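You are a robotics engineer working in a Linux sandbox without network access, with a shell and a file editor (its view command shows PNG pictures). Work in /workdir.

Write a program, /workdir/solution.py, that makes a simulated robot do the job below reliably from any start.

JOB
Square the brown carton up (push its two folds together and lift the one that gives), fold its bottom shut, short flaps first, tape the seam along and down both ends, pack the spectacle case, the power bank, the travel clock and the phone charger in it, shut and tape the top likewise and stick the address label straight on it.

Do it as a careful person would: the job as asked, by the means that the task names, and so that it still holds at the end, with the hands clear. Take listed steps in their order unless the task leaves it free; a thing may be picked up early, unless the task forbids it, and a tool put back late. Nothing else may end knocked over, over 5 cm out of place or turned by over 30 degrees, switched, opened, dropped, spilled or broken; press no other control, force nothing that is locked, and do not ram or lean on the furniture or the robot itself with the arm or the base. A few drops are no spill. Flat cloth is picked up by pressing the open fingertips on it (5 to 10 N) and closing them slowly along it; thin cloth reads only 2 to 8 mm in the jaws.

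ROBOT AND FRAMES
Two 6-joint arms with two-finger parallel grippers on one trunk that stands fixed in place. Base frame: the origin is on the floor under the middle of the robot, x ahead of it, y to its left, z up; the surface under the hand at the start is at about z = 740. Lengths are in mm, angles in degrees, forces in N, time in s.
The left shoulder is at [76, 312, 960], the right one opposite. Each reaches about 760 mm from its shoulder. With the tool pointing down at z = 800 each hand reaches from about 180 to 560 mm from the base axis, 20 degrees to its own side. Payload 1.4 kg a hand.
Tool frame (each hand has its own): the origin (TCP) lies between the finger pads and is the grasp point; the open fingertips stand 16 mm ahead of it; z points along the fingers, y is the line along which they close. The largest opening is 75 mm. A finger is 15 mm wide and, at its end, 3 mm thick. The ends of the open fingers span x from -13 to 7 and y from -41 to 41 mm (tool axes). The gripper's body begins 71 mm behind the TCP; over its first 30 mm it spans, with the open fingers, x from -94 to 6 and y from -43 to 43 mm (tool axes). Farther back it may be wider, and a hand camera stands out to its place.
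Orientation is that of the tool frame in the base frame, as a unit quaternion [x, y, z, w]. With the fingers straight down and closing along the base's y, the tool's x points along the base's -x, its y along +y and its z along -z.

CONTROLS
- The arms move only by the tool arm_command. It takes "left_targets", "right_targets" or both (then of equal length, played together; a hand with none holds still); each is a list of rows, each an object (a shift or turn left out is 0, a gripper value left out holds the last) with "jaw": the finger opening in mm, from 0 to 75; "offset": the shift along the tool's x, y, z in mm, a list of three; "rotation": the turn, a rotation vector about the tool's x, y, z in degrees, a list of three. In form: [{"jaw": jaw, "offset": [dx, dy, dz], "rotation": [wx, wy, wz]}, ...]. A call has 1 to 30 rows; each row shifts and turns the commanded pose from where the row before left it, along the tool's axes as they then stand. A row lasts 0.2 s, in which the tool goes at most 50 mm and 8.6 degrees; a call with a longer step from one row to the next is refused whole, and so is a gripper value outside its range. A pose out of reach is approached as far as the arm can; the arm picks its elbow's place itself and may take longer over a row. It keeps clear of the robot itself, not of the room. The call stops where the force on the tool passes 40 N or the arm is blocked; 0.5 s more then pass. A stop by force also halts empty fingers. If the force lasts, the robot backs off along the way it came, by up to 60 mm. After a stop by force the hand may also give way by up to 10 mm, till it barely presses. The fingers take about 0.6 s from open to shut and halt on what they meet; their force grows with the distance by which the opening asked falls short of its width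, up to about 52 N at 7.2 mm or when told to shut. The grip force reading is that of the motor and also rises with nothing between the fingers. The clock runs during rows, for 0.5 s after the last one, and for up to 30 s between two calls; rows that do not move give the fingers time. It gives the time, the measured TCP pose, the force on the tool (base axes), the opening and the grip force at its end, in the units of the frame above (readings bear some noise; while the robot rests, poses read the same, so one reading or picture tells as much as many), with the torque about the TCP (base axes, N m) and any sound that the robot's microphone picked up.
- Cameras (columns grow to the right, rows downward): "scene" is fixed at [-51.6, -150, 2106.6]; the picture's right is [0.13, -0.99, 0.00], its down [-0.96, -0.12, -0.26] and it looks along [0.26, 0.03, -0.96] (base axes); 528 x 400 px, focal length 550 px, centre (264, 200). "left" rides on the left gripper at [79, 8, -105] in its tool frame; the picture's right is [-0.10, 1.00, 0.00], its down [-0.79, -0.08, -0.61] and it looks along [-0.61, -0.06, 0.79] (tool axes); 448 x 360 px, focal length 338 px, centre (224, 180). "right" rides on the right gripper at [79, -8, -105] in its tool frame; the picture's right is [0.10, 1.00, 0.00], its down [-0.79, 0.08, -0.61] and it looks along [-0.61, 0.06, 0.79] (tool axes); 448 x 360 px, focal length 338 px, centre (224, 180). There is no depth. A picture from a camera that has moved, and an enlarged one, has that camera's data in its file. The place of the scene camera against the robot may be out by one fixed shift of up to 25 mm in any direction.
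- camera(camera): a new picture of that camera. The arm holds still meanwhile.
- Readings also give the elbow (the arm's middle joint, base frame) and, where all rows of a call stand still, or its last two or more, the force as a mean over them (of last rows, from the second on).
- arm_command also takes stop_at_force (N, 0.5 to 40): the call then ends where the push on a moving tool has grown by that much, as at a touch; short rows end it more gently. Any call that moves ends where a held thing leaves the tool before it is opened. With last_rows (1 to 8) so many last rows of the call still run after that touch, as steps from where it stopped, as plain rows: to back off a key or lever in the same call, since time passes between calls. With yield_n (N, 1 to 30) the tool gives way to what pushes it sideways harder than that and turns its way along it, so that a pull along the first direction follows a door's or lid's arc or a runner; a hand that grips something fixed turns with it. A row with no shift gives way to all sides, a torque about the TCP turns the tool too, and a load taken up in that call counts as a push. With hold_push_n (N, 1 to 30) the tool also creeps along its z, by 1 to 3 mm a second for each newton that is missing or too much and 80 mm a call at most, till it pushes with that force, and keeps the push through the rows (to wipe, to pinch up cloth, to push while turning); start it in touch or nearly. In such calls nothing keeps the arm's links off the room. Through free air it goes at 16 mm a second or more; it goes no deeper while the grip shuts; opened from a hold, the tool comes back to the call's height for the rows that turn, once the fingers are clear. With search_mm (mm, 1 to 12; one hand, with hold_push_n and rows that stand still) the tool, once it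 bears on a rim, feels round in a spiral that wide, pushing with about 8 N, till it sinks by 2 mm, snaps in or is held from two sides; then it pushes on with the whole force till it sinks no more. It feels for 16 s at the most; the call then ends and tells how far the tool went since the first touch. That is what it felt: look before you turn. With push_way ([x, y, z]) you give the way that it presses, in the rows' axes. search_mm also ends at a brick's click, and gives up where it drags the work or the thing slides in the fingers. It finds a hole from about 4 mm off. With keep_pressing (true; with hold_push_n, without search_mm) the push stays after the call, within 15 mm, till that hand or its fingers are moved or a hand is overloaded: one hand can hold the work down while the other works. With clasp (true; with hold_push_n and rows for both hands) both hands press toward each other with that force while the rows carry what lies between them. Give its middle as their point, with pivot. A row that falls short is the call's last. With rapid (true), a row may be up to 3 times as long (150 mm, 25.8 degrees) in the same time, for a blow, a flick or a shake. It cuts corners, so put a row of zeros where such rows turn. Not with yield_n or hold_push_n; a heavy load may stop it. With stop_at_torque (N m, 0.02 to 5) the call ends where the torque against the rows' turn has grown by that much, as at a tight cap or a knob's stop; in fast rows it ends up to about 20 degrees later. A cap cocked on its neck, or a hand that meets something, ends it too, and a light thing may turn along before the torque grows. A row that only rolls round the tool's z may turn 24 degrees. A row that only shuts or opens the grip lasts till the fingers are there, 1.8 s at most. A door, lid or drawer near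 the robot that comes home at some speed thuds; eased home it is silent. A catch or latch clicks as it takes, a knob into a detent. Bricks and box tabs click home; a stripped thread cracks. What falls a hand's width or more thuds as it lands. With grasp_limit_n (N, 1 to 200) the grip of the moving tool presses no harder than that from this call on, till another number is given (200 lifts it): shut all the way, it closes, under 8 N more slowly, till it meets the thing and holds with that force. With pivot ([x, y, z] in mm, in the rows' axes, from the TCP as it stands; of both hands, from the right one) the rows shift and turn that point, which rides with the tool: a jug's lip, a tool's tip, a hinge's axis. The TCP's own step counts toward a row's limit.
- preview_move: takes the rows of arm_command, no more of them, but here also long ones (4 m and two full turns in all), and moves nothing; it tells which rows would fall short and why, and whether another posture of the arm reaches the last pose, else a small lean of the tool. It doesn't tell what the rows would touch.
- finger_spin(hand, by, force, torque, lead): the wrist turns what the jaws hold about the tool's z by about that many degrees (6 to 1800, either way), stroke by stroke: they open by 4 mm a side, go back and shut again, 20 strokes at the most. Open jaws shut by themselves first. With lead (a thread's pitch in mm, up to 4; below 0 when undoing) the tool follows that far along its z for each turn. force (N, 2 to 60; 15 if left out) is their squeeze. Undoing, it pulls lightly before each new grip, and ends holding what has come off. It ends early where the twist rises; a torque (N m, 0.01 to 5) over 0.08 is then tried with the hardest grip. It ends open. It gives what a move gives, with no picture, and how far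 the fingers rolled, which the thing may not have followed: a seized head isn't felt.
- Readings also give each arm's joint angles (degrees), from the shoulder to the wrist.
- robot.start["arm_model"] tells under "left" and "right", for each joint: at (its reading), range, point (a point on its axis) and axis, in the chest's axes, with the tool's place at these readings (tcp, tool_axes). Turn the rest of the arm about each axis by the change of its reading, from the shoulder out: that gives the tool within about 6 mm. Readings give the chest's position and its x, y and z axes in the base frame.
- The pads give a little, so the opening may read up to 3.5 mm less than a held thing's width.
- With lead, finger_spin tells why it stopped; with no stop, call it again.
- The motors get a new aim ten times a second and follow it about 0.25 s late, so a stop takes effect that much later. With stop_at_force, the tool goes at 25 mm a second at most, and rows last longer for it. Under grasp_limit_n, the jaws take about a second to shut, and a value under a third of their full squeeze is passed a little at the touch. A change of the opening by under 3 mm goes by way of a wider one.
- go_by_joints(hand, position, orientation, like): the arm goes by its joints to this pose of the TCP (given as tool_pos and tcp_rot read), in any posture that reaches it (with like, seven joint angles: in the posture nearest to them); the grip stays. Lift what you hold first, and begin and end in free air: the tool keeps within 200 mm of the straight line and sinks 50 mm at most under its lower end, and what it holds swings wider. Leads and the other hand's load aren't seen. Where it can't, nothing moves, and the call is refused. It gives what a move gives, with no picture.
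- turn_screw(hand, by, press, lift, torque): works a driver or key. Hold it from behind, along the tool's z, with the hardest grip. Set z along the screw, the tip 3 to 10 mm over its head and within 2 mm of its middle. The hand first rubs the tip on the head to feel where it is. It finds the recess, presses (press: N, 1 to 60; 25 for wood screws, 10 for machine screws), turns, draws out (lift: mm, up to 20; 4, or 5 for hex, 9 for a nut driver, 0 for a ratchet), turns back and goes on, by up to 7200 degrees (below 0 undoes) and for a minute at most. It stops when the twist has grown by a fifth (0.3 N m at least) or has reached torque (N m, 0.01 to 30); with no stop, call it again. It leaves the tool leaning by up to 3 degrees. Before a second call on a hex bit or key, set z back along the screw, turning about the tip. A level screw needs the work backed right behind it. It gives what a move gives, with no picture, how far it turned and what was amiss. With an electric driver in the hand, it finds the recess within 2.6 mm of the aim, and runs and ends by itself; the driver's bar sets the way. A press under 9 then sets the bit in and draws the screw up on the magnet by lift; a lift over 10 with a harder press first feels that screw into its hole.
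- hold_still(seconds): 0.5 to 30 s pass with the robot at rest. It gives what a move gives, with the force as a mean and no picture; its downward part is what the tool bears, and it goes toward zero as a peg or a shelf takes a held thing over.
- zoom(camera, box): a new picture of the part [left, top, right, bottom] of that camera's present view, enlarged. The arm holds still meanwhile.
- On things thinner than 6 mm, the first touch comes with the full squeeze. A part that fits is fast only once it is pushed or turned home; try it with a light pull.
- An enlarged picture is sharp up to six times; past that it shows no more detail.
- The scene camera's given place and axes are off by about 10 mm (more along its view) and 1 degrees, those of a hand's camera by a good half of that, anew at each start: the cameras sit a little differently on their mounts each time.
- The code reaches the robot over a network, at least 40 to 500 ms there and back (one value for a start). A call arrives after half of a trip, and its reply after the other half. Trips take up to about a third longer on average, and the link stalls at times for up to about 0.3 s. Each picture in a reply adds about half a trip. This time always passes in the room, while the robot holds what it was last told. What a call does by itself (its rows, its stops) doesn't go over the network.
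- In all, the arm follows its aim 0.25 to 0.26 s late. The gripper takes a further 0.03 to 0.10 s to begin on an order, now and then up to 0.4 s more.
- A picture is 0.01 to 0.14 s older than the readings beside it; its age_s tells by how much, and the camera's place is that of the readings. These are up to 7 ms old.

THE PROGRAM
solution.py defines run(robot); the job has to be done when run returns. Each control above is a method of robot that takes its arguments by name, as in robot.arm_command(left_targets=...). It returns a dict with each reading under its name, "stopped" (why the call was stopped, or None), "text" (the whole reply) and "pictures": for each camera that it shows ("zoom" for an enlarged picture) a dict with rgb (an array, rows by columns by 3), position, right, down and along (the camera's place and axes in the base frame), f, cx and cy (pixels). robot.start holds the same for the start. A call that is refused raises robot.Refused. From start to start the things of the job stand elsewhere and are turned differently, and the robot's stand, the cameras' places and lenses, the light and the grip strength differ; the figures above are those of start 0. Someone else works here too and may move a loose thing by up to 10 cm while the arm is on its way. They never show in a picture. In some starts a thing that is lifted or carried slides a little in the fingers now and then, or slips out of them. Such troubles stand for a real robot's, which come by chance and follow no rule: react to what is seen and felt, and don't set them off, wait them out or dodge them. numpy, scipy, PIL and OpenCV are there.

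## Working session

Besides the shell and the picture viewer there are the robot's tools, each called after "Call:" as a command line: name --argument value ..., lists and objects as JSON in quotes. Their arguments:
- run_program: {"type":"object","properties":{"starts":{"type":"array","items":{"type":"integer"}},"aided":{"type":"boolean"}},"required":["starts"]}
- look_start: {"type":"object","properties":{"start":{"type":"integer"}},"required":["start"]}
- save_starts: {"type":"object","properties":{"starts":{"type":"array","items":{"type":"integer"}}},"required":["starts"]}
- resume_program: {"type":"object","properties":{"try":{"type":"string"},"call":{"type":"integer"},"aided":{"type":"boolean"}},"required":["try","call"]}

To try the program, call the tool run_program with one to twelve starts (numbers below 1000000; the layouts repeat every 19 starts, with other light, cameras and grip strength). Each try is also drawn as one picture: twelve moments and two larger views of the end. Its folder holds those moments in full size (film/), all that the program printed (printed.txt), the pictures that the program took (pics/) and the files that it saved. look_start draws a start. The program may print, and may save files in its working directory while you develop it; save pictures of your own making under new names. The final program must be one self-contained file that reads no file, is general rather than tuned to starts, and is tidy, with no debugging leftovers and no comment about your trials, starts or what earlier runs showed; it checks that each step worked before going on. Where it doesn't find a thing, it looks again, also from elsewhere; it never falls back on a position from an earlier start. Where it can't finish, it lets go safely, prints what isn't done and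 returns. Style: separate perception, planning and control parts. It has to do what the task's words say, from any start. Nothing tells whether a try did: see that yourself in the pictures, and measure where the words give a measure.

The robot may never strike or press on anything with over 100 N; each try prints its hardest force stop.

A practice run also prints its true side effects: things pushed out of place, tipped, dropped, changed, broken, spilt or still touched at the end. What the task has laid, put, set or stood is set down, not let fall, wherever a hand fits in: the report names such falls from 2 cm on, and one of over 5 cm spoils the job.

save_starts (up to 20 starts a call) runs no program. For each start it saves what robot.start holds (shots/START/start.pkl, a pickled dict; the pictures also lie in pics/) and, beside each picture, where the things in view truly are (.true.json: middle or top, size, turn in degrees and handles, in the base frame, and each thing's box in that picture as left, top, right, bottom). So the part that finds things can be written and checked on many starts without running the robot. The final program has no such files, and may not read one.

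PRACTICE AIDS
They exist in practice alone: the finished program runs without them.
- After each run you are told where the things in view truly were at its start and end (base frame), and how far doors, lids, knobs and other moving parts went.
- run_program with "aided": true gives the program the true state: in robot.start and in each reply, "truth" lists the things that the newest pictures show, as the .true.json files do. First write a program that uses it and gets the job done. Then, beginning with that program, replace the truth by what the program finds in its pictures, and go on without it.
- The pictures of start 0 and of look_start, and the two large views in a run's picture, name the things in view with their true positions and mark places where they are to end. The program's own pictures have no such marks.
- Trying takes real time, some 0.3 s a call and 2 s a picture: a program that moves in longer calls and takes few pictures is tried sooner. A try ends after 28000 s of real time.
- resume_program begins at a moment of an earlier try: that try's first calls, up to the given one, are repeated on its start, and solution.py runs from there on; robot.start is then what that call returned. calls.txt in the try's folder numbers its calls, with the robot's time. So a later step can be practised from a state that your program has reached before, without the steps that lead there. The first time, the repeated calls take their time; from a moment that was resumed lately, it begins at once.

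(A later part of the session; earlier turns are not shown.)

```bash
cd /workdir && cat src/60_control.py src/65_handling.py
```

```text
# ======================================================================================================
# CONTROL
# ======================================================================================================

ROW_TIME, ROW_SHIFT, ROW_TURN, ROWS_PER_CALL = 0.2, 48.0, 8.3, 30
FAST, BRISK, SLOW, CREEP = 220.0, 100.0, 40.0, 20.0     # mm a second
MAX_LEAD = 96.0     # the robot takes an arm for blocked if its command lies much farther from the tool


class Slipped(Setback):
    """A held thing has left the fingers."""


class Hand(Arm):
    """An arm under control. Its joints are soft, so a force is exerted by commanding beyond the true pose."""

    def __init__(self, name, side):
        super().__init__(name, side)
        self.aim = None
        self.goal = np.zeros(6)         # the joint angles of the aim
        self.lag = np.zeros(6)          # the part of the command that overcomes friction
        self.trim = np.zeros(6)         # the part that takes out a remaining error
        self.jaw = OPEN
        self.in_step = False            # whether the robot's commanded pose is known exactly

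    def start_afresh(self):
        self.effort = np.zeros(6)
        self.aim, self.goal, self.command = Aim(self.pose), self.joints, self.read
        self.lag, self.trim = np.zeros(6), np.zeros(6)

    def command_for(self, aim):
        """Takes up the next aim and returns the joint angles to ask for."""
        goal = self.solve(aim.pose)
        self.lag = np.clip(self.lag + 2 * (goal - self.goal), -FRICTION, FRICTION)
        self.trim = self.trim * np.exp(-np.abs(goal - self.goal).max() / 15)
        self.aim, self.goal = aim, goal
        self.effort = self.effort_for(goal, aim.force, aim.at)
        self.effort *= MAX_LEAD / max(apart(aim.pose, self.tool(goal + self.effort / STIFFNESS))[0], MAX_LEAD)
        self.effort[0] += 0.3 * self.lag[0]     # the first joint bears no weight, so its drag takes up its play
        return np.clip(self.commands_for(goal, self.effort) + self.lag + self.trim, JOINT_RANGE[0] + 1, JOINT_RANGE[1] - 1)

    def correct(self, joints=slice(None)):
        """Changes the trim so that the next command takes out what the joints fall short of their goal."""
        error = np.zeros(6)
        error[joints] = (self.goal - self.joints)[joints]
        wrong = np.abs(error) > 0.12
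        lag = np.where(wrong, np.sign(error) * FRICTION, self.lag)
        self.trim = np.clip(self.trim + wrong * error - 0.25 * (lag - self.lag), -3, 3)
        self.lag = lag

    def error(self):
        """From where the working point is meant to be to where it is."""
        return place(self.pose, self.aim.at) - place(self.aim.pose, self.aim.at)

    def felt(self):
        """The force that the working point exerts, from how far the joints lag their command."""
        bearing = self.effort_for(self.joints, (0, 0, 0), self.aim.at) / STIFFNESS
        lagging = (self.command - self.read - self.lag - bearing) / FRICTION
        model = self.levers(self.joints, self.aim.at) / (STIFFNESS * FRICTION)[:, None]
        return np.linalg.lstsq(model, lagging, rcond=None)[0]

    def here(self):
        """An aim at the pose that the tool has got to, with no force."""
        return Aim(self.pose, at=self.aim.at)


class Driver:
    """Turns aims into the robot's rows and keeps the hands up to date with its replies."""

    def __init__(self, robot):
        self.robot = robot
        self.hands = self.left, self.right = Hand('left', 1), Hand('right', -1)
        self.sounds = []
        self._take(robot.start)
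        for hand in self.hands:
            hand.start_afresh()
            hand.mount = hand.mount_in(robot.start['pictures'][hand.name])

    def _take(self, reply):
        for hand in self.hands:
            hand.read = np.delete(np.array(reply[f'{hand.name}_joint angles'], float), 2)
            hand.width = reply[f'{hand.name}_width']
        for line in reply['text'].splitlines():
            if line.startswith('heard:'):
                self.sounds += line[len('heard:'):].replace(',', ' ').split()

    def view(self, hand):
        picture = self.robot.camera(camera=hand.name)['pictures'][hand.name]
        return View(picture, hand, self.hands[hand is self.left])

    def wait(self, seconds):
        self._take(self.robot.hold_still(seconds=seconds))

    def get_in_step(self, hand):
        """Makes the robot's commanded pose known again, with the hand in free air."""
        pose = link_frames(hand.side, hand.command)[-1]
        try:
            reply = self.robot.go_by_joints(hand=hand.name, position=pose[:3, 3].tolist(),
                                            orientation=Rotation.from_matrix(pose[:3, :3]).as_quat().tolist(),
                                            like=np.insert(hand.command, 2, 0).tolist())
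        except self.robot.Refused:
            return
        self._take(reply)
        hand.in_step = not reply['stopped']

    def _rows(self, tracks):
        """For each row of the call, each hand's command and the row that leads to it."""
        commands = {hand: hand.command for hand in tracks}
        for aims in zip(*tracks.values()):
            ends = {hand: hand.command_for(aim) for hand, aim in zip(tracks, aims)}
            for count in range(1, 100):
                ways = {hand: np.linspace(commands[hand], ends[hand], count + 1) for hand in tracks}
                poses = {hand: link_frames(hand.side, ways[hand])[-1] for hand in tracks}
                steps = {hand: inv(poses[hand][:-1]) @ poses[hand][1:] for hand in tracks}
                if all(norm(step[:3, 3]) < ROW_SHIFT and norm(spin_of(step)) < ROW_TURN
                       for own in steps.values() for step in own):
                    break
            for number in range(count):
                rows = {}
                for hand, aim in zip(tracks, aims):
                    step = steps[hand][number]
                    row = {'offset': step[:3, 3].tolist(), 'rotation': spin_of(step).tolist()}
                    if aim.jaw is not None and aim.jaw != hand.jaw:
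                        row['jaw'] = hand.jaw = float(aim.jaw)
                    rows[hand] = ways[hand][number + 1], row
                yield rows
            commands = ends

    def play(self, tracks, rest=0):
        """Runs lists of aims, one aim a row, for one hand or both."""
        rows = list(self._rows({hand: aims + aims[-1:] * rest for hand, aims in tracks.items()}))
        for first in range(0, len(rows), ROWS_PER_CALL):
            batch = rows[first:first + ROWS_PER_CALL]
            reply = self.robot.arm_command(**{f'{hand.name}_targets': [row[hand][1] for row in batch]
                                              for hand in tracks})
            self._take(reply)
            short_by = [float(mm) for mm in re.findall(r'short by ([\d.]+) mm', reply['text'])]
            for hand in tracks:
                hand.command = batch[-1][hand][0]
                hand.in_step &= not (reply['stopped'] or 'out of reach' in reply['text'])
            if reply['stopped'] or max(short_by, default=0) > 12:
                for hand in tracks:
                    hand.start_afresh()
                    hand.jaw = None
                raise Setback(reply['stopped'] or 'an arm fell short of its way')

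    def move(self, paths, speed=SLOW, rest=0):
        """Goes straight from aim to aim. Each hand is given one aim or a list; both go in step."""
        paths = {hand: aims if isinstance(aims, list) else [aims] for hand, aims in paths.items()}
        tracks = {hand: [hand.aim] for hand in paths}
        for aims in zip(*paths.values()):
            legs = [(tracks[hand][-1], aim) for hand, aim in zip(paths, aims)]
            length = max(max(norm(place(a.pose, b.at) - place(b.pose, b.at)), 2.5 * apart(a.pose, b.pose)[1],
                             3 * norm(vec(*a.force) - b.force)) for a, b in legs)
            count = int(length / (speed * ROW_TIME)) + 1
            for hand, (a, b) in zip(paths, legs):
                tracks[hand] += [a.towards(b, (number + 1) / count) for number in range(count)]
        self.play({hand: track[1:] for hand, track in tracks.items()}, rest)

    def swing(self, routes, jaw=None, speed=FAST, rest=0):
        """Goes by the joints through lists of postures."""
        tracks = {hand: [] for hand in routes}
        starts = {hand: hand.goal for hand in routes}
        for goals in zip(*routes.values()):
            length = 0.0
            for hand, goal in zip(routes, goals):
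                poses = hand.tool(np.linspace(starts[hand], goal, 9))
                length = max(length, 8 * np.max([apart(a, b) for a, b in zip(poses, poses[1:])] * vec(1, 5.8)))
            count = int(length / (speed * ROW_TIME)) + 1
            for hand, goal in zip(routes, goals):
                tracks[hand] += [Aim(pose, jaw) for pose in hand.tool(np.linspace(starts[hand], goal, count + 1)[1:])]
                starts[hand] = goal
        self.play(tracks, rest)

    def settle(self, *hands, tolerance=1.2):
        """In free air, corrects the hands till their working points are where they are meant to be."""
        for _ in range(3):
            astray = [hand for hand in hands if norm(hand.error()) > tolerance]
            if not astray:
                return
            for hand in astray:
                hand.correct()
            self.play({hand: [hand.aim] for hand in astray})

    def grip(self, hand, opening):
        """Opens or shuts the fingers and returns the opening that they reach."""
        hand.jaw, hand.aim = float(opening), replace(hand.aim, jaw=None)
        self._take(self.robot.arm_command(**{f'{hand.name}_targets': [{'jaw': hand.jaw}]}))
        return hand.width


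class Worker:
    """Joins perception, planning and the driver into the acts that the steps of the job are made of."""

    HOVER = 70.0

    def __init__(self, robot):
        self.rng = np.random.default_rng(0)
        self.driver = Driver(robot)
        self.hands = self.left, self.right = self.driver.hands
        self.planner = Planner(self.hands, self.rng)
        self.table = self.carton = self.leaflet = None
        self.items, self.gun, self.feeder = goods(), Gun(), Feeder()

    def note(self, thing):
        """Tells the planner where a thing or the carton now is."""
        if isinstance(thing, Carton):
            self.carton = thing
        self.planner.obstacles[thing.name] = thing.boxes()

    def both(self, aims_for):
        return {hand: aims_for(hand.side) for hand in self.hands}

    def travel(self, goals, jaw=None, ignore=(), speed=FAST, rest=0):
        """Takes one hand or both through free air to postures or aims."""
        goals = {hand: hand.solve(goal.pose) if isinstance(goal, Aim) else goal for hand, goal in goals.items()}
        widest = max([hand.width for hand in goals] + [jaw or 0])
        for hand in goals:
            if not hand.in_step and self.planner.gap(hand, hand.joints) > 15:
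                self.driver.get_in_step(hand)
            if jaw is not None and jaw < widest - 5 and self.planner.room_gap(hand, goals[hand], widest) < 15:
                self.driver.play({one: [replace(one.aim, jaw=jaw)] for one in goals}, rest=1)
                widest = jaw
        if len(goals) == 2 and self.planner.free_together(goals, widest):
            self.driver.swing({hand: [goal] for hand, goal in goals.items()}, jaw, speed, rest)
            return
        for hand in sorted(goals, key=lambda hand: -self.planner.arm_gap(hand, goals[hand])):
            self.driver.swing({hand: self.planner.route(hand, goals[hand], widest, ignore)}, jaw, speed, rest)

    def stand_aside(self, *hands):
        self.travel({hand: aside(hand.side) for hand in hands})

    def look(self, sights):
        """Takes a picture with each hand named, given (points to see, eye point) for it."""
        border = np.clip(np.mean([eye[1] for _, eye in sights.values()]), -215, 215) if len(sights) == 2 else None
        self.travel({hand: self.planner.look_posture(hand, targets, vec(*eye), border)
                     for hand, (targets, eye) in sights.items()}, OPEN, rest=2)
        return [self.driver.view(hand) for hand in sights]

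    def sweep_table(self, scatter=0.0):
        views = []
        for x, *ys in ((300, 260, -150), (580, 230, -100), (580, 0, -330), (520, 100, -560), (330, 40, -500)):
            views += self.look({hand: (vec(x, y, TABLE), vec(140 + 0.35 * x, 0.7 * y + 90 * hand.side, 1140)
                                       + scatter * self.rng.normal(size=3)) for hand, y in zip(self.hands, ys)})
        return views

    def spot(self, thing, views, near=None):
        """Looks for a thing in some views and notes it if it is there."""
        others = [other for other in (self.feeder, *self.items) if other is not thing and other.pose is not None]
        behind = [self.leaflet.corners()] * ('red' not in thing.colours)
        if 'white' in thing.colours:
            behind += [box.corners() for other in others for box in other.boxes()]
        pose, quality = find_thing(thing, views, behind, lambda spot: self.table.may_hold(spot) and (
            near is None or norm(spot - thing.solids()[0].mean(axis=0)[:2]) < near))
        dbg('spot', thing.name, round(quality, 2), vs_truth(thing, pose))
        keep('spot', (thing, views[:2], behind, pose))
        if quality < 0.45:
            return False
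        thing.pose = pose
        self.note(thing)
        return True

    def seek(self, things):
        """Looks over the whole table for things, again from elsewhere for those that it misses."""
        for scatter in (0, 40, 70):
            views = self.sweep_table(scatter)
            things = [thing for thing in things if not self.spot(thing, views)]
            if not things:
                return
        raise Setback('not found: ' + ', '.join(thing.name for thing in things))

    def inspect(self, hand, thing):
        """Has a close look at a thing, and looks round for it if it is no longer there."""
        middle = np.vstack(thing.solids()).mean(axis=0)
        towards = unit(vec(60, 300 * hand.side, middle[2]) - middle)
        for height, scatter in ((290, 0), (400, 0), (380, 70), (380, 70)):
            targets = np.vstack(thing.solids())[::5] + scatter * self.rng.normal(size=3) * (1, 1, 0)
            if self.spot(thing, self.look({hand: (targets, middle + 80 * towards + height * UP)}), near=200):
                return
        self.seek([thing])

    def see_carton(self, expected, loose=(), hands=None):
        """Finds the carton about where it is expected, from further places if it matches badly."""
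        self.note(expected)
        frame, views = on_table(expected.x, expected.y, expected.yaw), []
        corners = np.vstack([box.corners() for box in expected.boxes()])
        for scatter in (0, 50, 70):
            sights = {hand: (corners[hand.side * (corners[:, 1] - expected.y) > -150],
                             place(frame, (-150, 230 * hand.side, 380 + 0.45 * np.ptp(corners[:, 2])))
                             + scatter * self.rng.normal(size=3))
                      for hand in hands or self.hands}
            views += self.look(sights)
            found, quality = find_carton(expected, views, loose)
            dbg('carton', round(quality, 2), carton_vs_truth(found))
            keep('carton', (expected, views, loose, found))
            if quality > 0.55:
                self.note(found)
                return views
        raise Setback('the carton is not as it should be')

    def displaced(self, hand, thing, grip):
        """How far, and by what angle, a look from where the hand is finds a grip on a thing to have moved."""
        before = thing.pose
        if not self.spot(thing, [self.driver.view(hand)], near=130):
            return vec(np.inf, np.inf)
        turned = heading(inv(before) @ thing.pose)
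        thing.pose = thing.pose @ rz(wrap(turned, thing.symmetry) - turned)
        return vec(*apart(before @ grip, thing.pose @ grip))

    def hover(self, hand, thing, grip):
        """Brings the open hand over its grip on a thing; tells whether the thing is still there."""
        self.travel({hand: Aim(thing.pose @ grip).moved(self.HOVER * UP)}, OPEN, rest=2)
        return (self.displaced(hand, thing, grip) < (15, 12)).all()

    def grasp(self, hand, thing, grip):
        """From over the grip, goes down and shuts the fingers on a thing; tells whether they have it as planned."""
        aim = Aim(thing.pose @ grip, thing.jaw, at=(0, 0, 0))
        self.driver.move({hand: aim.moved(38 * UP)}, BRISK)
        self.driver.settle(hand, tolerance=2)
        self.driver.move({hand: aim})
        if hand.error()[2] < 9:
            self.driver.settle(hand, tolerance=2)
            dbg('grasp', hand.error())
            if ((self.displaced(hand, thing, grip) < (14, 20)).all()
                    and abs(self.driver.grip(hand, 0) + 1.5 - thing.width) < 4.5):
                return True
        self.let_go(hand, thing.jaw)
        return False

    def let_go(self, hand, jaw):
        hand.load = Load()
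        self.driver.move({hand: hand.here()})
        self.driver.grip(hand, jaw)
        self.driver.move({hand: hand.aim.moved(self.HOVER * UP)}, BRISK)

    def lift(self, hand, thing, grip):
        self.planner.obstacles.pop(thing.name, None)
        hand.load = thing.load(grip)
        self.driver.move({hand: hand.aim.moved(self.HOVER * UP)}, BRISK)

    def set_down(self, hand, thing, grip, pose):
        """Carries a held thing to a pose on the table and lets go of it there."""
        aim = Aim(pose @ grip, at=(0, 0, 0))
        self.travel({hand: aim.moved(self.HOVER * UP)}, speed=1.5 * BRISK)
        self.driver.move({hand: aim.moved(18 * UP)}, BRISK)
        self.driver.move({hand: aim.moved(-6 * UP)}, 1.5 * CREEP)
        self.let_go(hand, thing.jaw)
        thing.pose = pose
        self.note(thing)

    def crowding(self, thing, pose, zones=(), room=35):
        """A cost for laying a thing at a pose: over the table's edge, in a zone to keep free or close to others."""
        corners = np.vstack([box.corners()[::2] for box in thing.boxes(pose)])
        points = (corners[:, None] + corners).reshape(-1, 3) / 2 + 10 * UP
        others = [box for other in (self.feeder, self.gun, self.carton, *self.items) if other is not thing
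                  for box in self.planner.obstacles.get(other.name, ())] + [self.leaflet]
        return (shortfall(self.table.room(corners), 8) + shortfall(min(box.distance(points).min() for box in others), room)
                + sum(shortfall(zone.distance(points).min(), 12) for zone in zones))

    def best_side(self, hand, item, pose, grip):
        """Of the grips that are alike by an item's symmetry, the easiest with the item at a pose, and its cost."""
        grips = [rz(angle) @ grip for angle in range(0, 360, item.symmetry)]
        costs = [self.planner.strain({hand: [Aim(pose @ one, item.jaw).moved(up * UP) for up in (0, self.HOVER)]},
                                     (item.name,), ('table',), alone=True)
                 if abs(hand.solve(pose @ one)[5]) < 140 else np.inf for one in grips]
        return grips[np.argmin(costs)], min(costs)

    def plan_shift(self, hand, item, starts, penalty):
        """The grip and the pose for moving an item to about one of some places (x, y, yaw)."""
        plans = []
        for quarters, (x, y, yaw) in product(range(0, 4, item.symmetry // 90), starts):
            def paths(x, y, yaw, tilt, roll):
                grip = item_grip(item, quarters, tilt, roll)
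                return {hand: [Aim(pose @ grip, item.jaw).moved(up * UP) for up in (0, self.HOVER)
                               for pose in (item.pose, on_table(x, y, yaw - 90 * quarters))]}

            if abs(hand.solve(item.pose @ item_grip(item, quarters))[5]) < 120 - 30 * (item.symmetry == 90):
                settings = dict(x=(x, 30), y=(y, 30), yaw=(yaw, 40), tilt=(0, 18), roll=(0, 6))
                chosen, cost = self.planner.best(
                    paths, settings, lambda x, y, yaw, **_: penalty(on_table(x, y, yaw)),
                    ignore=(item.name,), touching=('table',), alone=True)
                plans.append((item_grip(item, quarters, chosen['tilt'], chosen['roll']),
                              on_table(chosen['x'], chosen['y'], chosen['yaw'] - 90 * quarters), cost))
        dbg('shift plan', item.name, np.array([plan[2] for plan in plans]))
        return min(plans, key=lambda plan: plan[2])[:2]

    def move_item(self, hand, item, spots, penalty):
        """Moves an item to near that one of some spots at which a penalty is least."""
        starts = sorted([(*spot, yaw) for spot in spots for yaw in (0, -45, -90, 45)],
                        key=lambda start: penalty(on_table(*start)))[:2]
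        self.set_down(hand, item, *self.pick_up(hand, item, lambda: self.plan_shift(hand, item, starts, penalty)))

    def pick_up(self, hand, thing, plan):
        """Lifts a thing by the grip that `plan` gives first; plans anew if the thing is found to have moved."""
        for _ in range(4):
            grip, *further = plan()
            if self.hover(hand, thing, grip) and self.grasp(hand, thing, grip):
                self.lift(hand, thing, grip)
                return (grip, *further)
            self.inspect(hand, thing)
        raise Setback(f'the {thing.name} could not be gripped')
```

```bash
cd /workdir && cat src/70_job.py && cat dev/harness.py
```

```text
# ======================================================================================================
# THE JOB
# ======================================================================================================

class Job(Worker):
    """The steps of the job."""

    def __init__(self, robot):
        super().__init__(robot)
        self.station = None         # where the carton stands while it is worked on
        self.gun_home = None
        self.views = []             # the pictures taken for the calibration

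    def calibrate(self):
        """Learns the arms' and the cameras' errors from pictures of the leaflet, and where that stands."""
        obstacles = self.planner.obstacles
        obstacles['unseen things'] = [Box(shift(600, 0, TABLE), vec(600, 1500, 100))]
        obstacles['leaflet'] = [Box(shift(830, -250, TABLE), vec(300, 350, 300))]
        obstacles['unseen back'] = [Box(shift(740, 0, 1000), vec(100, 1500, 900))]
        calibration, views, target = Calibration(self.hands), [], vec(600, -230, TABLE + 130)
        for _ in range(3):
            tours = [self.planner.varied_look_postures(hand, target, 11) for hand in self.hands]
            for postures in zip(*tours):
                self.travel(dict(zip(self.hands, postures)), OPEN, rest=2)
                views += [self.driver.view(hand) for hand in self.hands]
            matches = matched_features(views)
            miss = calibration.fit(views, matches)
            self.leaflet = find_leaflet(feature_points(views, matches, 0.8), 3, self.rng)
            dbg('cal', len(matches[0]), '%.2f' % miss, self.leaflet.pose[:3, 3], self.leaflet.half, self.leaflet.pose[:3, 2] * 10, T('carton leaflet'))
            if self.leaflet and len(matches[0]) > 1500 and miss < 0.8:
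                obstacles['leaflet'] = [self.leaflet]
                obstacles['unseen back'] = [Box(shift(self.leaflet.pose[0, 3] + 210, 0, 1000), vec(100, 1500, 900))]
                self.views = views
                return
            target = self.leaflet.pose[:3, 3] if self.leaflet else target + (0, 200, 0)
        raise Setback('the cameras could not be calibrated')

    def leaflet_foot(self, y):
        """The x at which the leaflet meets the table."""
        normal, middle = self.leaflet.pose[:3, 2], self.leaflet.pose[:3, 3]
        return middle[0] - normal[1:] @ (vec(y, TABLE) - middle[1:]) / normal[0]

    def survey(self):
        """Finds the table's edges and all the things."""
        views = self.sweep_table()
        Calibration(self.hands).fit(self.views + views, matched_features(self.views + views))
        self.views = []
        for hand in self.hands:
            hand.table_tint = table_tint([view for view in views if view.arm is hand])
        self.table = TableTop(views, self.leaflet.pose[0, 3] + 20)
        keep('survey', (views, self.leaflet))
        dbg('table', self.table.outline.min(0), self.table.outline.max(0))
        missing = [thing for thing in (self.feeder, self.gun, *self.items) if not self.spot(thing, views)]
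        if missing:
            self.seek(missing)
        self.gun_home = self.gun.pose
        middle = self.leaflet.pose[1, 3]
        rough, _ = find_carton(Carton(self.leaflet_foot(middle) - 170, middle), views, roam=120)
        self.note(rough)
        self.lay_out()

    def lay_out(self):
        """Chooses the carton's station, in reach of both arms between the table's edge and the leaflet."""
        right_end = self.table.outline[:, 0, 1].min()
        self.planner.obstacles['unseen things'] = [Box(shift(700, right_end - 215, TABLE), vec(700, 200, 200))]
        y = -122.0
        x = next(x for x in range(415, 600, 5) if self.table.room([(x - WIDTH / 2, y)]) > 22)
        self.station = min(x, self.leaflet_foot(y) - WIDTH / 2 - 16), y, 1.5
        dbg('station', self.station)

    def make_room(self):
        """Moves aside the items that lie where the hands and the carton will need to be."""
        fold = on_table(self.carton.x, self.carton.y, self.carton.yaw) @ shift(y=Squaring.FOLD)
        zones = [Box(fold @ shift(30, -100), vec(80, 210, 200)), Box(fold @ shift(0, -100), vec(135, 140, 200)),
                 Box(on_table(*self.station) @ shift(-20, -100), vec(125, 270, 200))]
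        for item in sorted(self.items, key=lambda item: -item.pose[1, 3]):
            if min(zone.distance(item.solids()[0]).min() for zone in zones) < 0:
                self.stand_aside(self.right)
                self.move_item(self.left, item, product(range(240, 560, 30), range(40, 400, 30)),
                               lambda pose: self.crowding(item, pose, zones) + norm(pose[:2, 3] - (340, 200)) / 200)

    def plan_squaring(self):
        def paths(**settings):
            way = Squaring(self.carton, **settings)
            return {self.left: [way.left(12, 40), way.left(12, 2), way.left(0, 2, (0, -18, -2)), way.left(angle=60),
                                way.left(angle=95)],
                    self.right: [way.right(20, 40), way.right(20, 2), way.right(0, 8, (0, 18, 0)), way.right(angle=60),
                                 way.right(angle=95)]}

        settings = dict(x=(0, 20), left_tilt=(35, 8), left_late_tilt=(53, 4), left_lean=(-5, 15), right_tilt=(35, 5),
                        right_lean=(-8, 12))
        chosen, cost = self.planner.best(paths, settings, ignore=('carton',), touching=('table',))
        dbg('squaring', chosen, cost)
        return Squaring(self.carton, **chosen)

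    def square_up(self):
        """Pushes the folds together, lifts the right one and carries it well past square, as the card springs back."""
        left, right, move = self.left, self.right, self.driver.move
        self.see_carton(self.carton)
        way = self.plan_squaring()

        def tips():
            return place(inv(way.frame), [left.tip, right.tip])

        self.travel({left: way.left(12, 45), right: way.right(16, 45)}, 0)
        move({left: way.left(12, 12), right: way.right(16, 12)}, BRISK)
        move({left: way.left(12, -2, (0, 0, -3)), right: way.right(16, -2, (0, 0, -3))}, CREEP, rest=1)
        (_, stop, left_level), (_, _, right_level) = tips()
        dbg('levels', tips().ravel())
        move({right: way.right(14, right_level + 7)}, CREEP)
        self.driver.settle(right, tolerance=0.8)
        move({right: way.right(6, right_level + 7)}, CREEP)
        self.driver.settle(right, tolerance=0.8)
        way.left_fold = stop
        move({right: way.right(-3, right_level + 7, (0, 2, 0))}, CREEP)
        at_left, at_right = tips()
        dbg('contact', tips().ravel())
        out = stop - at_right[1] - 2 * way.FOLD

        def both(angle, force):
            push = force * way.diagonal(angle)
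            return {left: way.left(0, left_level, -push - 2 * UP, angle),
                    right: way.right(out, right_level + np.interp(angle, (0, 90), (7, -2)), push, angle)}

        for angle, force in ((0, 18), (10, 18), (18, 14), (28, 9), (40, 5), (60, 2), (75, 2), (90, 2)):
            move(both(angle, force), rest=2 * (force > 15))
            dbg(angle, force, tips().ravel(), tr())
            if np.abs(right.error() @ way.frame[:3, :3])[1] > 45:
                move({hand: hand.here() for hand in self.hands}, BRISK)
                move({hand: hand.aim.moved((0, 20 * hand.side, 50)) for hand in self.hands})
                raise Setback('the fingers slid off the fold')

        def over(angle, force):
            return way.right(out, right_level - 2, force * unit(vec(0, cos(angle), -sin(angle) - 2 * (angle > 136))), angle)

        move({right: over(95, 4)})
        move({left: [left.here(), left.here().moved(along(way.frame, 0, 25, 50))]})
        move({left: left.aim.moved(along(way.frame, -30, 130, 80))}, BRISK)
        move({right: [over(angle, 4 - (angle > 136)) for angle in (105, 115, 125, 135, 141, 146)]})
        dbg('over', tips().ravel(), tr())
        self.driver.wait(16)
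        move({right: [over(angle, 0) for angle in (135, 125, 105, 85)]})
        move({right: right.aim.moved(along(way.frame, 0, -50, 40))})
        x, y, _ = place(way.frame, (0, way.left_fold - LENGTH / 2 - 10, 0))
        self.see_carton(replace(self.carton, x=x, y=y, corner=87.0), loose=(10,))
        if self.carton.corner < 78:
            raise Setback('the carton sprang back')

    def stationed(self, carton, turned=0.0):
        """The carton as it would be at its station, drawn back from there if it would touch the leaflet."""
        x, y, yaw = self.station
        placed = replace(carton, x=x, y=y, yaw=yaw + turned, corner=90.0)
        return replace(placed, x=x + min(self.leaflet_foot(y) - 10 - np.vstack(placed.solids())[:, 0].max(), 0))

    def at_station(self, slack=1.0):
        distance, angle = apart(self.carton.pose, self.stationed(self.carton).pose)
        return distance < 12 * slack and angle < 2 * slack and abs(self.carton.corner - 90) < 4

    def set_straight(self, slack=1.0):
        """Clasps the carton and sets it down again till it stands square at its station."""
        for _ in range(3):
            if not self.at_station(slack):
                self.tumble(0)

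    def tumble(self, angle=90, **outcome):
        """Turns the carton over by an angle and sets it down at its station."""
        def way_for(yaw, **settings):
            return Tumble(self.carton, self.stationed(replace(self.carton, **outcome), yaw * angle / 90), angle, **settings)

        def paths(**settings):
            way = way_for(**settings)
            return self.both(lambda side: way.approach(side)[:1] + way.carry(side)[::2] + way.leave(side)[2:])

        def penalty(**settings):
            return 2 * shortfall(self.leaflet.distance(way_for(**settings).swept()).min(), 8 + angle / 9)

        chosen, cost = self.planner.best(paths, dict(Tumble.SETTINGS, yaw=(0, 14)), penalty, ignore=('carton',))
        dbg('tumble', chosen, cost)
        if cost > 15 and angle and not self.at_station(2):
            self.tumble(0)
            return self.tumble(angle, **outcome)
        way = way_for(**chosen)
        self.travel(self.both(lambda side: way.approach(side)[0]), way.JAW)
        self.driver.move(self.both(lambda side: way.approach(side)[1:] + way.carry(side)[:2]))
        span = norm(self.left.tip - self.right.tip)
        dbg('span', span, self.left.error(), self.right.error(), tr())
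        self.driver.move(self.both(lambda side: way.carry(side)[2:-2]), 70)
        dbg('turned', norm(self.left.tip - self.right.tip), self.left.error(), self.right.error(), tr())
        self.driver.move(self.both(lambda side: way.carry(side)[-2:]), CREEP)
        dbg('down', norm(self.left.tip - self.right.tip), self.left.error(), self.right.error(), tr())
        self.driver.move(self.both(way.leave))
        self.see_carton(way.after, loose=(5,))

    def shift_gun(self, pose_for, settings, paths_for=lambda pose: []):
        """Lifts the gun a little and lays it down at the best of the poses that some settings give."""
        def paths(tilt, **others):
            pose = pose_for(**others)
            return {self.right: [Aim(at @ gun_grip(tilt), Gun.JAW).moved(up * UP) for at in (self.gun.pose, pose)
                                 for up in (0, self.HOVER)] + paths_for(pose)}

        def plan():
            chosen, cost = self.planner.best(
                paths, dict(tilt=(0, 15), **settings), lambda tilt, **others: self.gun_crowding(pose_for(**others)),
                ignore=(self.gun.name,), touching=('table',), alone=True)
            dbg('gun shift', chosen, cost)
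            return gun_grip(chosen.pop('tilt')), pose_for(**chosen)

        self.set_down(self.right, self.gun, *self.pick_up(self.right, self.gun, plan))

    def gun_crowding(self, pose):
        centres, radii = place(pose, Gun.SPHERES[:, :3]), Gun.SPHERES[:, 3]
        flat = on_table(self.carton.x, self.carton.y, self.carton.yaw)
        others = [self.leaflet, DECK, *self.planner.obstacles['unseen things'],
                  Box(on_table(*self.station), vec(130, 250, 200)), Box(flat, vec(110, Squaring.FOLD + 85, 200))]
        return (shortfall(self.table.room([place(pose, Gun.MASS_CENTRE)]), 40)
                + shortfall(min((box.distance(centres) - radii).min() for box in others), 25))

    def ready_gun(self):
        """Turns the gun on the table, if need be, so that the wrist can take it the way round that taping needs."""
        def taking(pose):
            return [Aim(pose @ Taping.GRIP, Gun.JAW).moved(up * UP) for up in (0, self.HOVER)]

        def pose_for(x, y, turned):
            return shift(x, y) @ self.gun.pose @ shift(*Gun.ROLL) @ rz(turned) @ shift(*-vec(*Gun.ROLL))

        strain = self.planner.strain({self.right: taking(self.gun.pose)}, (self.gun.name,), ('table',), alone=True)
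        if strain + self.gun_crowding(self.gun.pose) > 1:
            self.shift_gun(pose_for, dict(x=(0, 60), y=(0, 60), turned=(20, 30)), lambda pose: taking(pose @ rz(-3)))

    def return_gun(self):
        """Lays the gun back as it was found."""
        distance, angle = apart(self.gun.pose @ shift(*Gun.MASS_CENTRE), self.gun_home @ shift(*Gun.MASS_CENTRE))
        if distance > 20 or angle > 10:
            self.shift_gun(lambda: self.gun_home, {})

    def fold(self, folding):
        """Folds two opposite flaps in, far and long enough for their creases to take a set."""
        self.set_straight(2)
        chosen, cost = self.planner.best(lambda **settings: self.both(folding(self.carton, **settings).outline),
                                         folding.SETTINGS, lambda **settings: folding(self.carton, **settings).penalty(),
                                         ignore=('carton',))
        dbg('fold', chosen, cost)
        way = folding(self.carton, **chosen)
        self.travel(self.both(way.approach), 0)
        for stage in way.STAGES:
            self.driver.move(self.both(lambda side: way.aim(side, *stage)))
            dbg(stage, self.left.error(), self.right.error(), tr())
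        self.driver.wait(8)
        self.driver.move(self.both(way.leave))
        dbg('left', tr())
        self.see_carton(way.folded_to(way.RESTING), loose=(3, 15, 15))

    def hold_shut(self):
        """Presses both long flaps down with the left fingers, one on each side of the seam."""
        self.set_straight()
        chosen, cost = self.planner.best(lambda **settings: {self.left: holding_down(self.carton, **settings)},
                                         dict(tilt=(42, 5)), ignore=('carton',), alone=True)
        dbg('hold', chosen, cost)
        first, *further = holding_down(self.carton, **chosen)
        self.travel({self.left: first}, first.jaw)
        for aim in further:
            self.driver.move({self.left: aim})
            dbg('hold', self.left.error(), tr())
        self.see_carton(replace(self.carton, flaps=(90,) * 4), hands=[self.right])

    def roll(self, aims, speed=SLOW, laying=True):
        """Rolls the gun along a part of its way. The tape is heard to rip off the roll as it is laid, and to snap if it parts."""
< truncated lines 268-285 >
... self.gun.pose)
        self.see_carton(self.carton)

    def lay_strip(self, way):
        left, right, move = self.left, self.right, self.driver.move
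        (over, *pinning), (easing, *parting) = way.pinning(), way.parting()
        move({right: way.up_the_wall()[:3]}, rest=1)
        self.roll(way.up_the_wall()[3:], 1.5 * CREEP)
        self.roll(way.onto_the_top(), 1.5 * CREEP, laying=False)
        self.driver.settle(right, tolerance=3)
        self.roll(way.first_half())
        move({left: [left.here(), left.here().moved((0, 25, 35))]})
        self.stand_aside(left)
        self.roll(way.second_half())
        self.roll(way.off_the_top(), CREEP, laying=False)
        self.travel({left: over}, 0)
        move({left: pinning})
        self.roll(way.down_the_wall()[:2], 1.5 * CREEP)
        move({right: way.down_the_wall()[2:]}, 1.5 * CREEP, rest=1)
        dbg('end', right.error(), self.driver.sounds)
        move({right: easing})
        move({left: [left.here(), over]})
        self.stand_aside(left)
        move({right: parting})
        dbg('parted', right.error(), self.driver.sounds)
        if 'snap' not in self.driver.sounds:
            raise Setback('the tape did not part')

    def plan_taping(self):
        def paths(**settings):
            way = Taping(self.carton, **settings)
            self.right.load = self.gun.load(way.grip)
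            over, _, pressing = way.pinning()
            return {self.left: [aside(1), aside(1), over, pressing, pressing, pressing],
                    self.right: [way.up_the_wall()[1], *way.off_the_top()[::3], *way.down_the_wall()[::2], way.parting()[0]]}

        chosen, cost = self.planner.best(paths, Taping.SETTINGS, ignore=(self.gun.name,), touching=('carton', 'table'))
        dbg('taping', chosen, cost)
        self.right.load = Load()
        return Taping(self.carton, **chosen)

    def pack(self, item):
        """Sets an item down in its place in the carton. The left hand fetches it if the right one cannot reach it."""
        chosen, cost = self.planner.best(lambda yaw: {self.right: Packing(self.carton, item, yaw).way_in()},
                                         dict(yaw=(0, 2.5)), ignore=('carton', *Packing.SLOTS), alone=True)
        dbg('packing', item.name, chosen, cost)
        way = Packing(self.carton, item, **chosen)
        if self.best_side(self.right, item, item.pose, way.grip)[1] > 3:
            def penalty(pose):
                return (self.crowding(item, pose, room=25) + self.best_side(self.right, item, pose, way.grip)[1]
                        + (norm(pose[:2, 3] - (320, 70)) / 60) ** 2)

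            self.stand_aside(self.right)
            self.move_item(self.left, item, product(range(240, 480, 30), range(10, 170, 30)), penalty)
        self.stand_aside(self.left)
        self.pick_up(self.right, item, lambda: self.best_side(self.right, item, item.pose, way.grip))
        entry, *further = way.way_in()
        self.travel({self.right: entry}, speed=1.5 * BRISK)
        self.driver.settle(self.right, tolerance=2)
        self.driver.move({self.right: further}, 1.5 * SLOW)
        self.driver.settle(self.right, tolerance=2)
        self.driver.move({self.right: way.aim(-5)}, 1.5 * CREEP)
        dbg('placed', self.right.error(), tr(item.name, 'brown carton'))
        self.right.load = Load()
        if self.driver.grip(self.right, item.width + 7) < item.width + 5.5:
            self.driver.grip(self.right, self.right.width - 1.5)    # or the fingers would wedge in the carton
        self.driver.move({self.right: further[-1]})
        if item is self.items[0]:
            self.driver.move({self.right: way.making_room()})
        self.driver.move({self.right: [further[0], entry]}, BRISK)
        dbg('out', tr(item.name, 'brown carton'))
        item.pose = way.pose
        self.note(item)
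        self.see_carton(self.carton)

    def stick_label(self):
        """The left hand lays the label on the top; the right one pins its far end and then presses it on."""
        left, right, move = self.left, self.right, self.driver.move
        self.inspect(left, self.feeder)
        plans = []
        for flip in (-1, 1):
            def paths(**settings):
                way = Labelling(self.feeder, self.carton, flip, **settings)
                return {left: way.to_feeder() + way.from_feeder() + way.laying() + way.leaving()}

            chosen, cost = self.planner.best(paths, Labelling.SETTINGS, ignore=(self.feeder.name, 'carton'), alone=True)
            dbg('label', flip, chosen, cost)
            plans.append((Labelling(self.feeder, self.carton, flip, **chosen), cost))
        way, _ = min(plans, key=lambda plan: plan[1])
        self.stand_aside(right)
        first, *further = way.to_feeder()
        self.travel({left: first}, first.jaw)
        move({left: further})
        self.driver.settle(left)
        self.driver.grip(left, 0)
        move({left: way.from_feeder()})
        left.load = way.load()
        dbg('taken', tr('address label'))
        first, *further = way.laying()
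        self.travel({left: first}, speed=BRISK)
        self.driver.settle(left)
        move({left: further}, CREEP)
        left.load = Load()
        dbg('laid', left.error(), tr('address label', 'brown carton'))
        chosen, cost = self.planner.best(lambda **settings: {right: way.pressing(38, 0, **settings)},
                                         dict(tilt=(25, 10), lean=(-10, 15)), touching=('carton',))
        dbg('press', chosen, cost)
        over, *down = way.pressing(38, 0, **chosen)
        self.travel({right: over}, 0)
        move({right: down})
        self.driver.grip(left, 10)
        move({left: way.leaving()}, CREEP)
        dbg('left', left.error(), tr('address label', 'brown carton'))
        self.stand_aside(left)
        move({right: [down[0], over]})
        for x in (0, -38):
            over, *down = way.pressing(x, 0, **chosen)
            move({right: [over, *down]}, rest=2)
            move({right: [down[0], over]})
        dbg('pressed', tr('address label', 'brown carton'))
        self.see_carton(self.carton)

    def steps(self):
        def shutting(end):
            return [(f'folding the short {end} flaps', lambda: self.fold(ShortFolding)),
                    (f'folding the long {end} flaps', lambda: self.fold(LongFolding)),
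                    (f'holding the {end} shut', self.hold_shut), (f'taping the {end}', self.tape)]

        return [('calibrating', self.calibrate), ('finding the things', self.survey), ('making room', self.make_room),
                ('laying the tape gun ready', self.ready_gun), ('squaring the carton up', self.square_up),
                ('standing it up', lambda: self.tumble(lying=False)), *shutting('bottom'),
                ('laying the carton down', lambda: self.tumble(lying=True, other_end_shut=True, flaps=(0,) * 4)),
                ('standing it on its bottom', lambda: self.tumble(lying=False)),
                *[(f'packing the {item.name}', lambda item=item: self.pack(item)) for item in self.items],
                *shutting('top'), ('sticking the label on', self.stick_label), ('laying the tape gun back', self.return_gun)]


def run(robot):
    job = Job(robot)
    for name, step in job.steps():
        step()

# ---- development harness (not part of the final file) ----
import os, pickle, time, sys, traceback, hashlib, json, io
np.set_printoptions(precision=1, suppress=True, linewidth=200)
cv2.setNumThreads(1)
CFG = __CFG__
class _H: n = 0; truth = {}; log = None; last = None; t0 = time.time(); k = 0
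def _f(a): return '%.1f' % a if isinstance(a, (float, np.floating)) else '{' + ' '.join(f'{k}={_f(v)}' for k, v in a.items()) + '}' if isinstance(a, dict) else str(a)
def dbg(*a): print('#', _H.n, *map(_f, a), file=_H.log, flush=True)
class _P(pickle.Pickler):
    def persistent_id(s, o):
        if isinstance(o, _Spy): return '@robot'
        if isinstance(o, type) and globals().get(o.__name__) is o and o.__module__ == __name__: return o.__name__
class _U(pickle.Unpickler):
    def persistent_load(s, k): return getattr(_H, 'spy', None) if k == '@robot' else globals()[k]
def _dump(o, f):
    with open(f, 'wb') as g: _P(g).dump(o)
def _load(f): return _U(open(f, 'rb')).load()
def keep(name, data):
    _H.k += 1; _dump((data, _H.truth), f'k_{_H.n:04d}_{name}.pkl')
def _key(r): return hashlib.md5(repr([round(r['clock'], 0) * 0, r['left_joint angles'], r['right_joint angles']]).encode()).hexdigest()[:12]
def T(name): return _H.truth.get(name)
def tr(*names):
    o = []
    for k, t in _H.truth.items():
        if 'now' in t and abs(t['now']) > 2.5 and not names: o.append(''.join(w[0] for w in k.split()) + ':%.0f' % t['now'] + '?' * (t['n'] < _H.n))
        if k in names or (k == 'brown carton' and not names): o.append('%s %d,%d,%d y%d t%d' % (k[-6:], *t['centre'], t['yaw'], t['tilt']) + '?' * (t['n'] < _H.n))
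    return ' '.join(sorted(o))
def vs_truth(th, pose):
    t = T(th.name) or T('red ' + th.name)
    if pose is None: return 'none'
    p = place(pose, (-141.5, 51, 0) if 'gun' in th.name else (0, 0, 0))[:2]; o = '%.0f,%.0f/%.0f' % (*p, heading(pose))
    return o + (' err %.1f,%.1f/%.1f' % (*(p - t['centre'][:2]), wrap(heading(pose) - t['yaw'] - 90 * ('gun' not in th.name), th.symmetry)) if t else '')
def carton_vs_truth(c):
    o = '%.0f,%.0f/%.1f c%.1f f%s' % (c.x, c.y, c.yaw, c.corner, np.round(c.flaps).astype(int)); t = T('brown carton')
    if not t: return o
    e = min((c.wall(k)[0][:3, 3] - t['centre'] for k in (0, 1)), key=norm)
    return o + ' err %s | %s' % (e, tr())
class _Spy:
    def __init__(s, r): s._r = r; s.start = r.start; s.Refused = r.Refused; s._see(r.start)
    def _see(s, r):
        for t in r.get('truth') or []: _H.truth[t['name'].replace('brown carton ', '')] = dict(t, n=_H.n)
        if 'left_tool_pos' in r: _H.last = r
    def __getattr__(s, name):
        def call(**kw):
            try: r = getattr(s._r, name)(**kw)
            except s.Refused as e: dbg('REFUSED', name, e); raise
            _H.n += 1; s._see(r)
            ex = ' | '.join(l for l in r['text'].split('\n') if not l.startswith(('left_', 'right_', 'chest', 'clock', 'left joints', 'right joints', 'stops so far')))
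            if name not in ('camera', 'zoom', 'preview_move'): print(_H.n, name[:3], ' '.join(f"{h[0]}{np.round(r[h+'_tool_pos']).astype(int).tolist()} w{r[h+'_width']:.0f}".replace(', ', ',') for h in ('left', 'right') if h + '_targets' in kw or kw.get('hand') == h), tr(), '!! ' + ex if ex else '', file=_H.log, flush=True)
            return r
        return call
def run(robot):
    _H.log = open('log.txt', 'w'); _H.spy = spy = _Spy(robot); first = 0
    if robot.start['clock'] > 0:
        f = CFG.get('state') or f'/workdir/states/{_key(robot.start)}.pkl'
        job, first, _H.n, _H.truth = _load(f); spy._see(robot.start); job.driver._take(robot.start); first = CFG.get('first', first)
    else: job = Job(spy)
    if 'patch' in globals(): patch(job)
    for k, (name, step) in list(enumerate(job.steps()))[first:CFG.get('stop')]:
        dbg('STEP', k, name)
        try: job.attempt(step) if CFG.get('retry') else step()
        except Exception as e:
            dbg(traceback.format_exc()); print('FAIL', k, name, _H.n, repr(e)[:200]); break
        job.driver.wait(0.5)
        _dump((job, k + 1, _H.n, _H.truth), f'/workdir/states/{_key(_H.last)}.pkl'); _dump((job, k + 1, _H.n, _H.truth), f'state_{k + 1}.pkl')
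        print(f'{k + 1}@{_H.n}', end=' '); dbg('DONE', k, 'clock', _H.last['clock'], 'real', time.time() - _H.t0, 'cpu', time.process_time())
    print('real', round(time.time() - _H.t0), 'cpu', round(time.process_time()))
def explain(P, paths, ignore=(), touching=(), alone=False):
    o = []; J = {}; W = {}
    for arm, aims in paths.items():
        J[arm] = q = arm.solve(np.array([a.pose for a in aims])); W[arm] = w = max(arm.width if a.jaw is None else a.jaw for a in aims)
        l = q + arm.effort_for(q, [a.force for a in aims], aims[0].at) / STIFFNESS
        for tag, z in (('', q), ('*', l)):
            m = np.minimum(z - arm.offsets - JOINT_RANGE[0], JOINT_RANGE[1] - z + arm.offsets); i, j = np.unravel_index(m.argmin(), m.shape)
            if m.min() < 5 and (not tag or np.abs(l - q)[i].max() > 1): o.append(f'{arm.name[0]}{i}{tag}J{j + 1}={z[i, j]:.0f}')
        for n in P.obstacles:
            if n in ignore: continue
            g = P.room_gap(arm, l if n == 'robot' else q, w, set(P.obstacles) - {n}, touching)
            if g.min() < 7:
                c, r = arm.spheres(q[g.argmin()], w); s = np.abs(np.min([b.distance(c) - r for b in P.obstacles[n]], 0) - g.min()).argmin()
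                o.append(f'{arm.name[0]}{g.argmin()}s{s}:{n[-7:]}={g.min():.0f}')
    if not alone:
        a = next(iter(paths)); b = P.other(a); g = P.arm_gap(a, J[a], W[a], J.get(b), W.get(b))
        if g.min() < 8: o.append(f'arms{g.argmin()}={g.min():.0f}')
    C = {a: a.commands_for(J[a], a.effort_for(J[a], [m.force for m in paths[a]], paths[a][0].at)) for a in paths}
    for a in paths:
        c, r = a.spheres(C[a], W[a], as_read=True)
        for k, b in enumerate(ROBOT_BODY):
            g = b.distance(c[..., :-3, :]) - r[:-3]; i, j = np.unravel_index(g.argmin(), g.shape)
            if g.min() < 16: o.append(f'G{k}{a.name[0]}{i}s{j - len(r)}={g.min():.0f}')
    if len(C) == 2:
        g = sphere_gaps(*[x for a in C for x in a.spheres(C[a], W[a], as_read=True)])
        if g.min() < 12: o.append(f'Garms{g.argmin()}={g.min():.0f}')
    return ' '.join(o)
class _C(float): pass
_best = Planner.best
def _best2(P, paths_for, settings, penalty=None, **k):
    ch, c = _best(P, paths_for, settings, penalty, **k); c = _C(c); c.why = explain(P, paths_for(**ch), **k) + (' pen%.1f' % penalty(**ch) if penalty else ''); return ch, c
Planner.best = _best2
_f0 = _f
def _f(a): return '%.1f %s' % (a, a.why) if isinstance(a, _C) else _f0(a)
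def snap(job, name):
    job.driver.wait(0.5); _dump((job, 0, _H.n, _H.truth), f'/workdir/states/{name}.pkl'); print(name, '@', _H.n)
def zoom_at(job, camera, point, half, name):
    p = job.driver.robot.camera(camera=camera)['pictures'][camera]; d = np.array(point) - p['position']; z = d @ p['along']
    u, v, h = p['cx'] + p['f'] * (d @ p['right']) / z, p['cy'] + p['f'] * (d @ p['down']) / z, p['f'] * half / z
    H, W = np.shape(p['rgb'])[:2]; box = [int(max(u - h, 0)), int(max(v - .8 * h, 0)), int(min(u + h, W)), int(min(v + .8 * h, H))]
    cv2.imwrite(f'z_{name}.png', np.array(job.driver.robot.zoom(camera=camera, box=box)['pictures']['zoom']['rgb'], np.uint8)[..., ::-1])
_route = Planner.route
def _route2(P, arm, goal, jaw=None, ignore=()):
    try: return _route(P, arm, goal, jaw, ignore)
    except Setback as e: raise Setback(f"{e} [from: {explain(P, {arm: [Aim(arm.pose, jaw)]}, ignore)}] [to: {explain(P, {arm: [Aim(arm.tool(goal), jaw)]}, ignore)}]")
Planner.route = _route2
```

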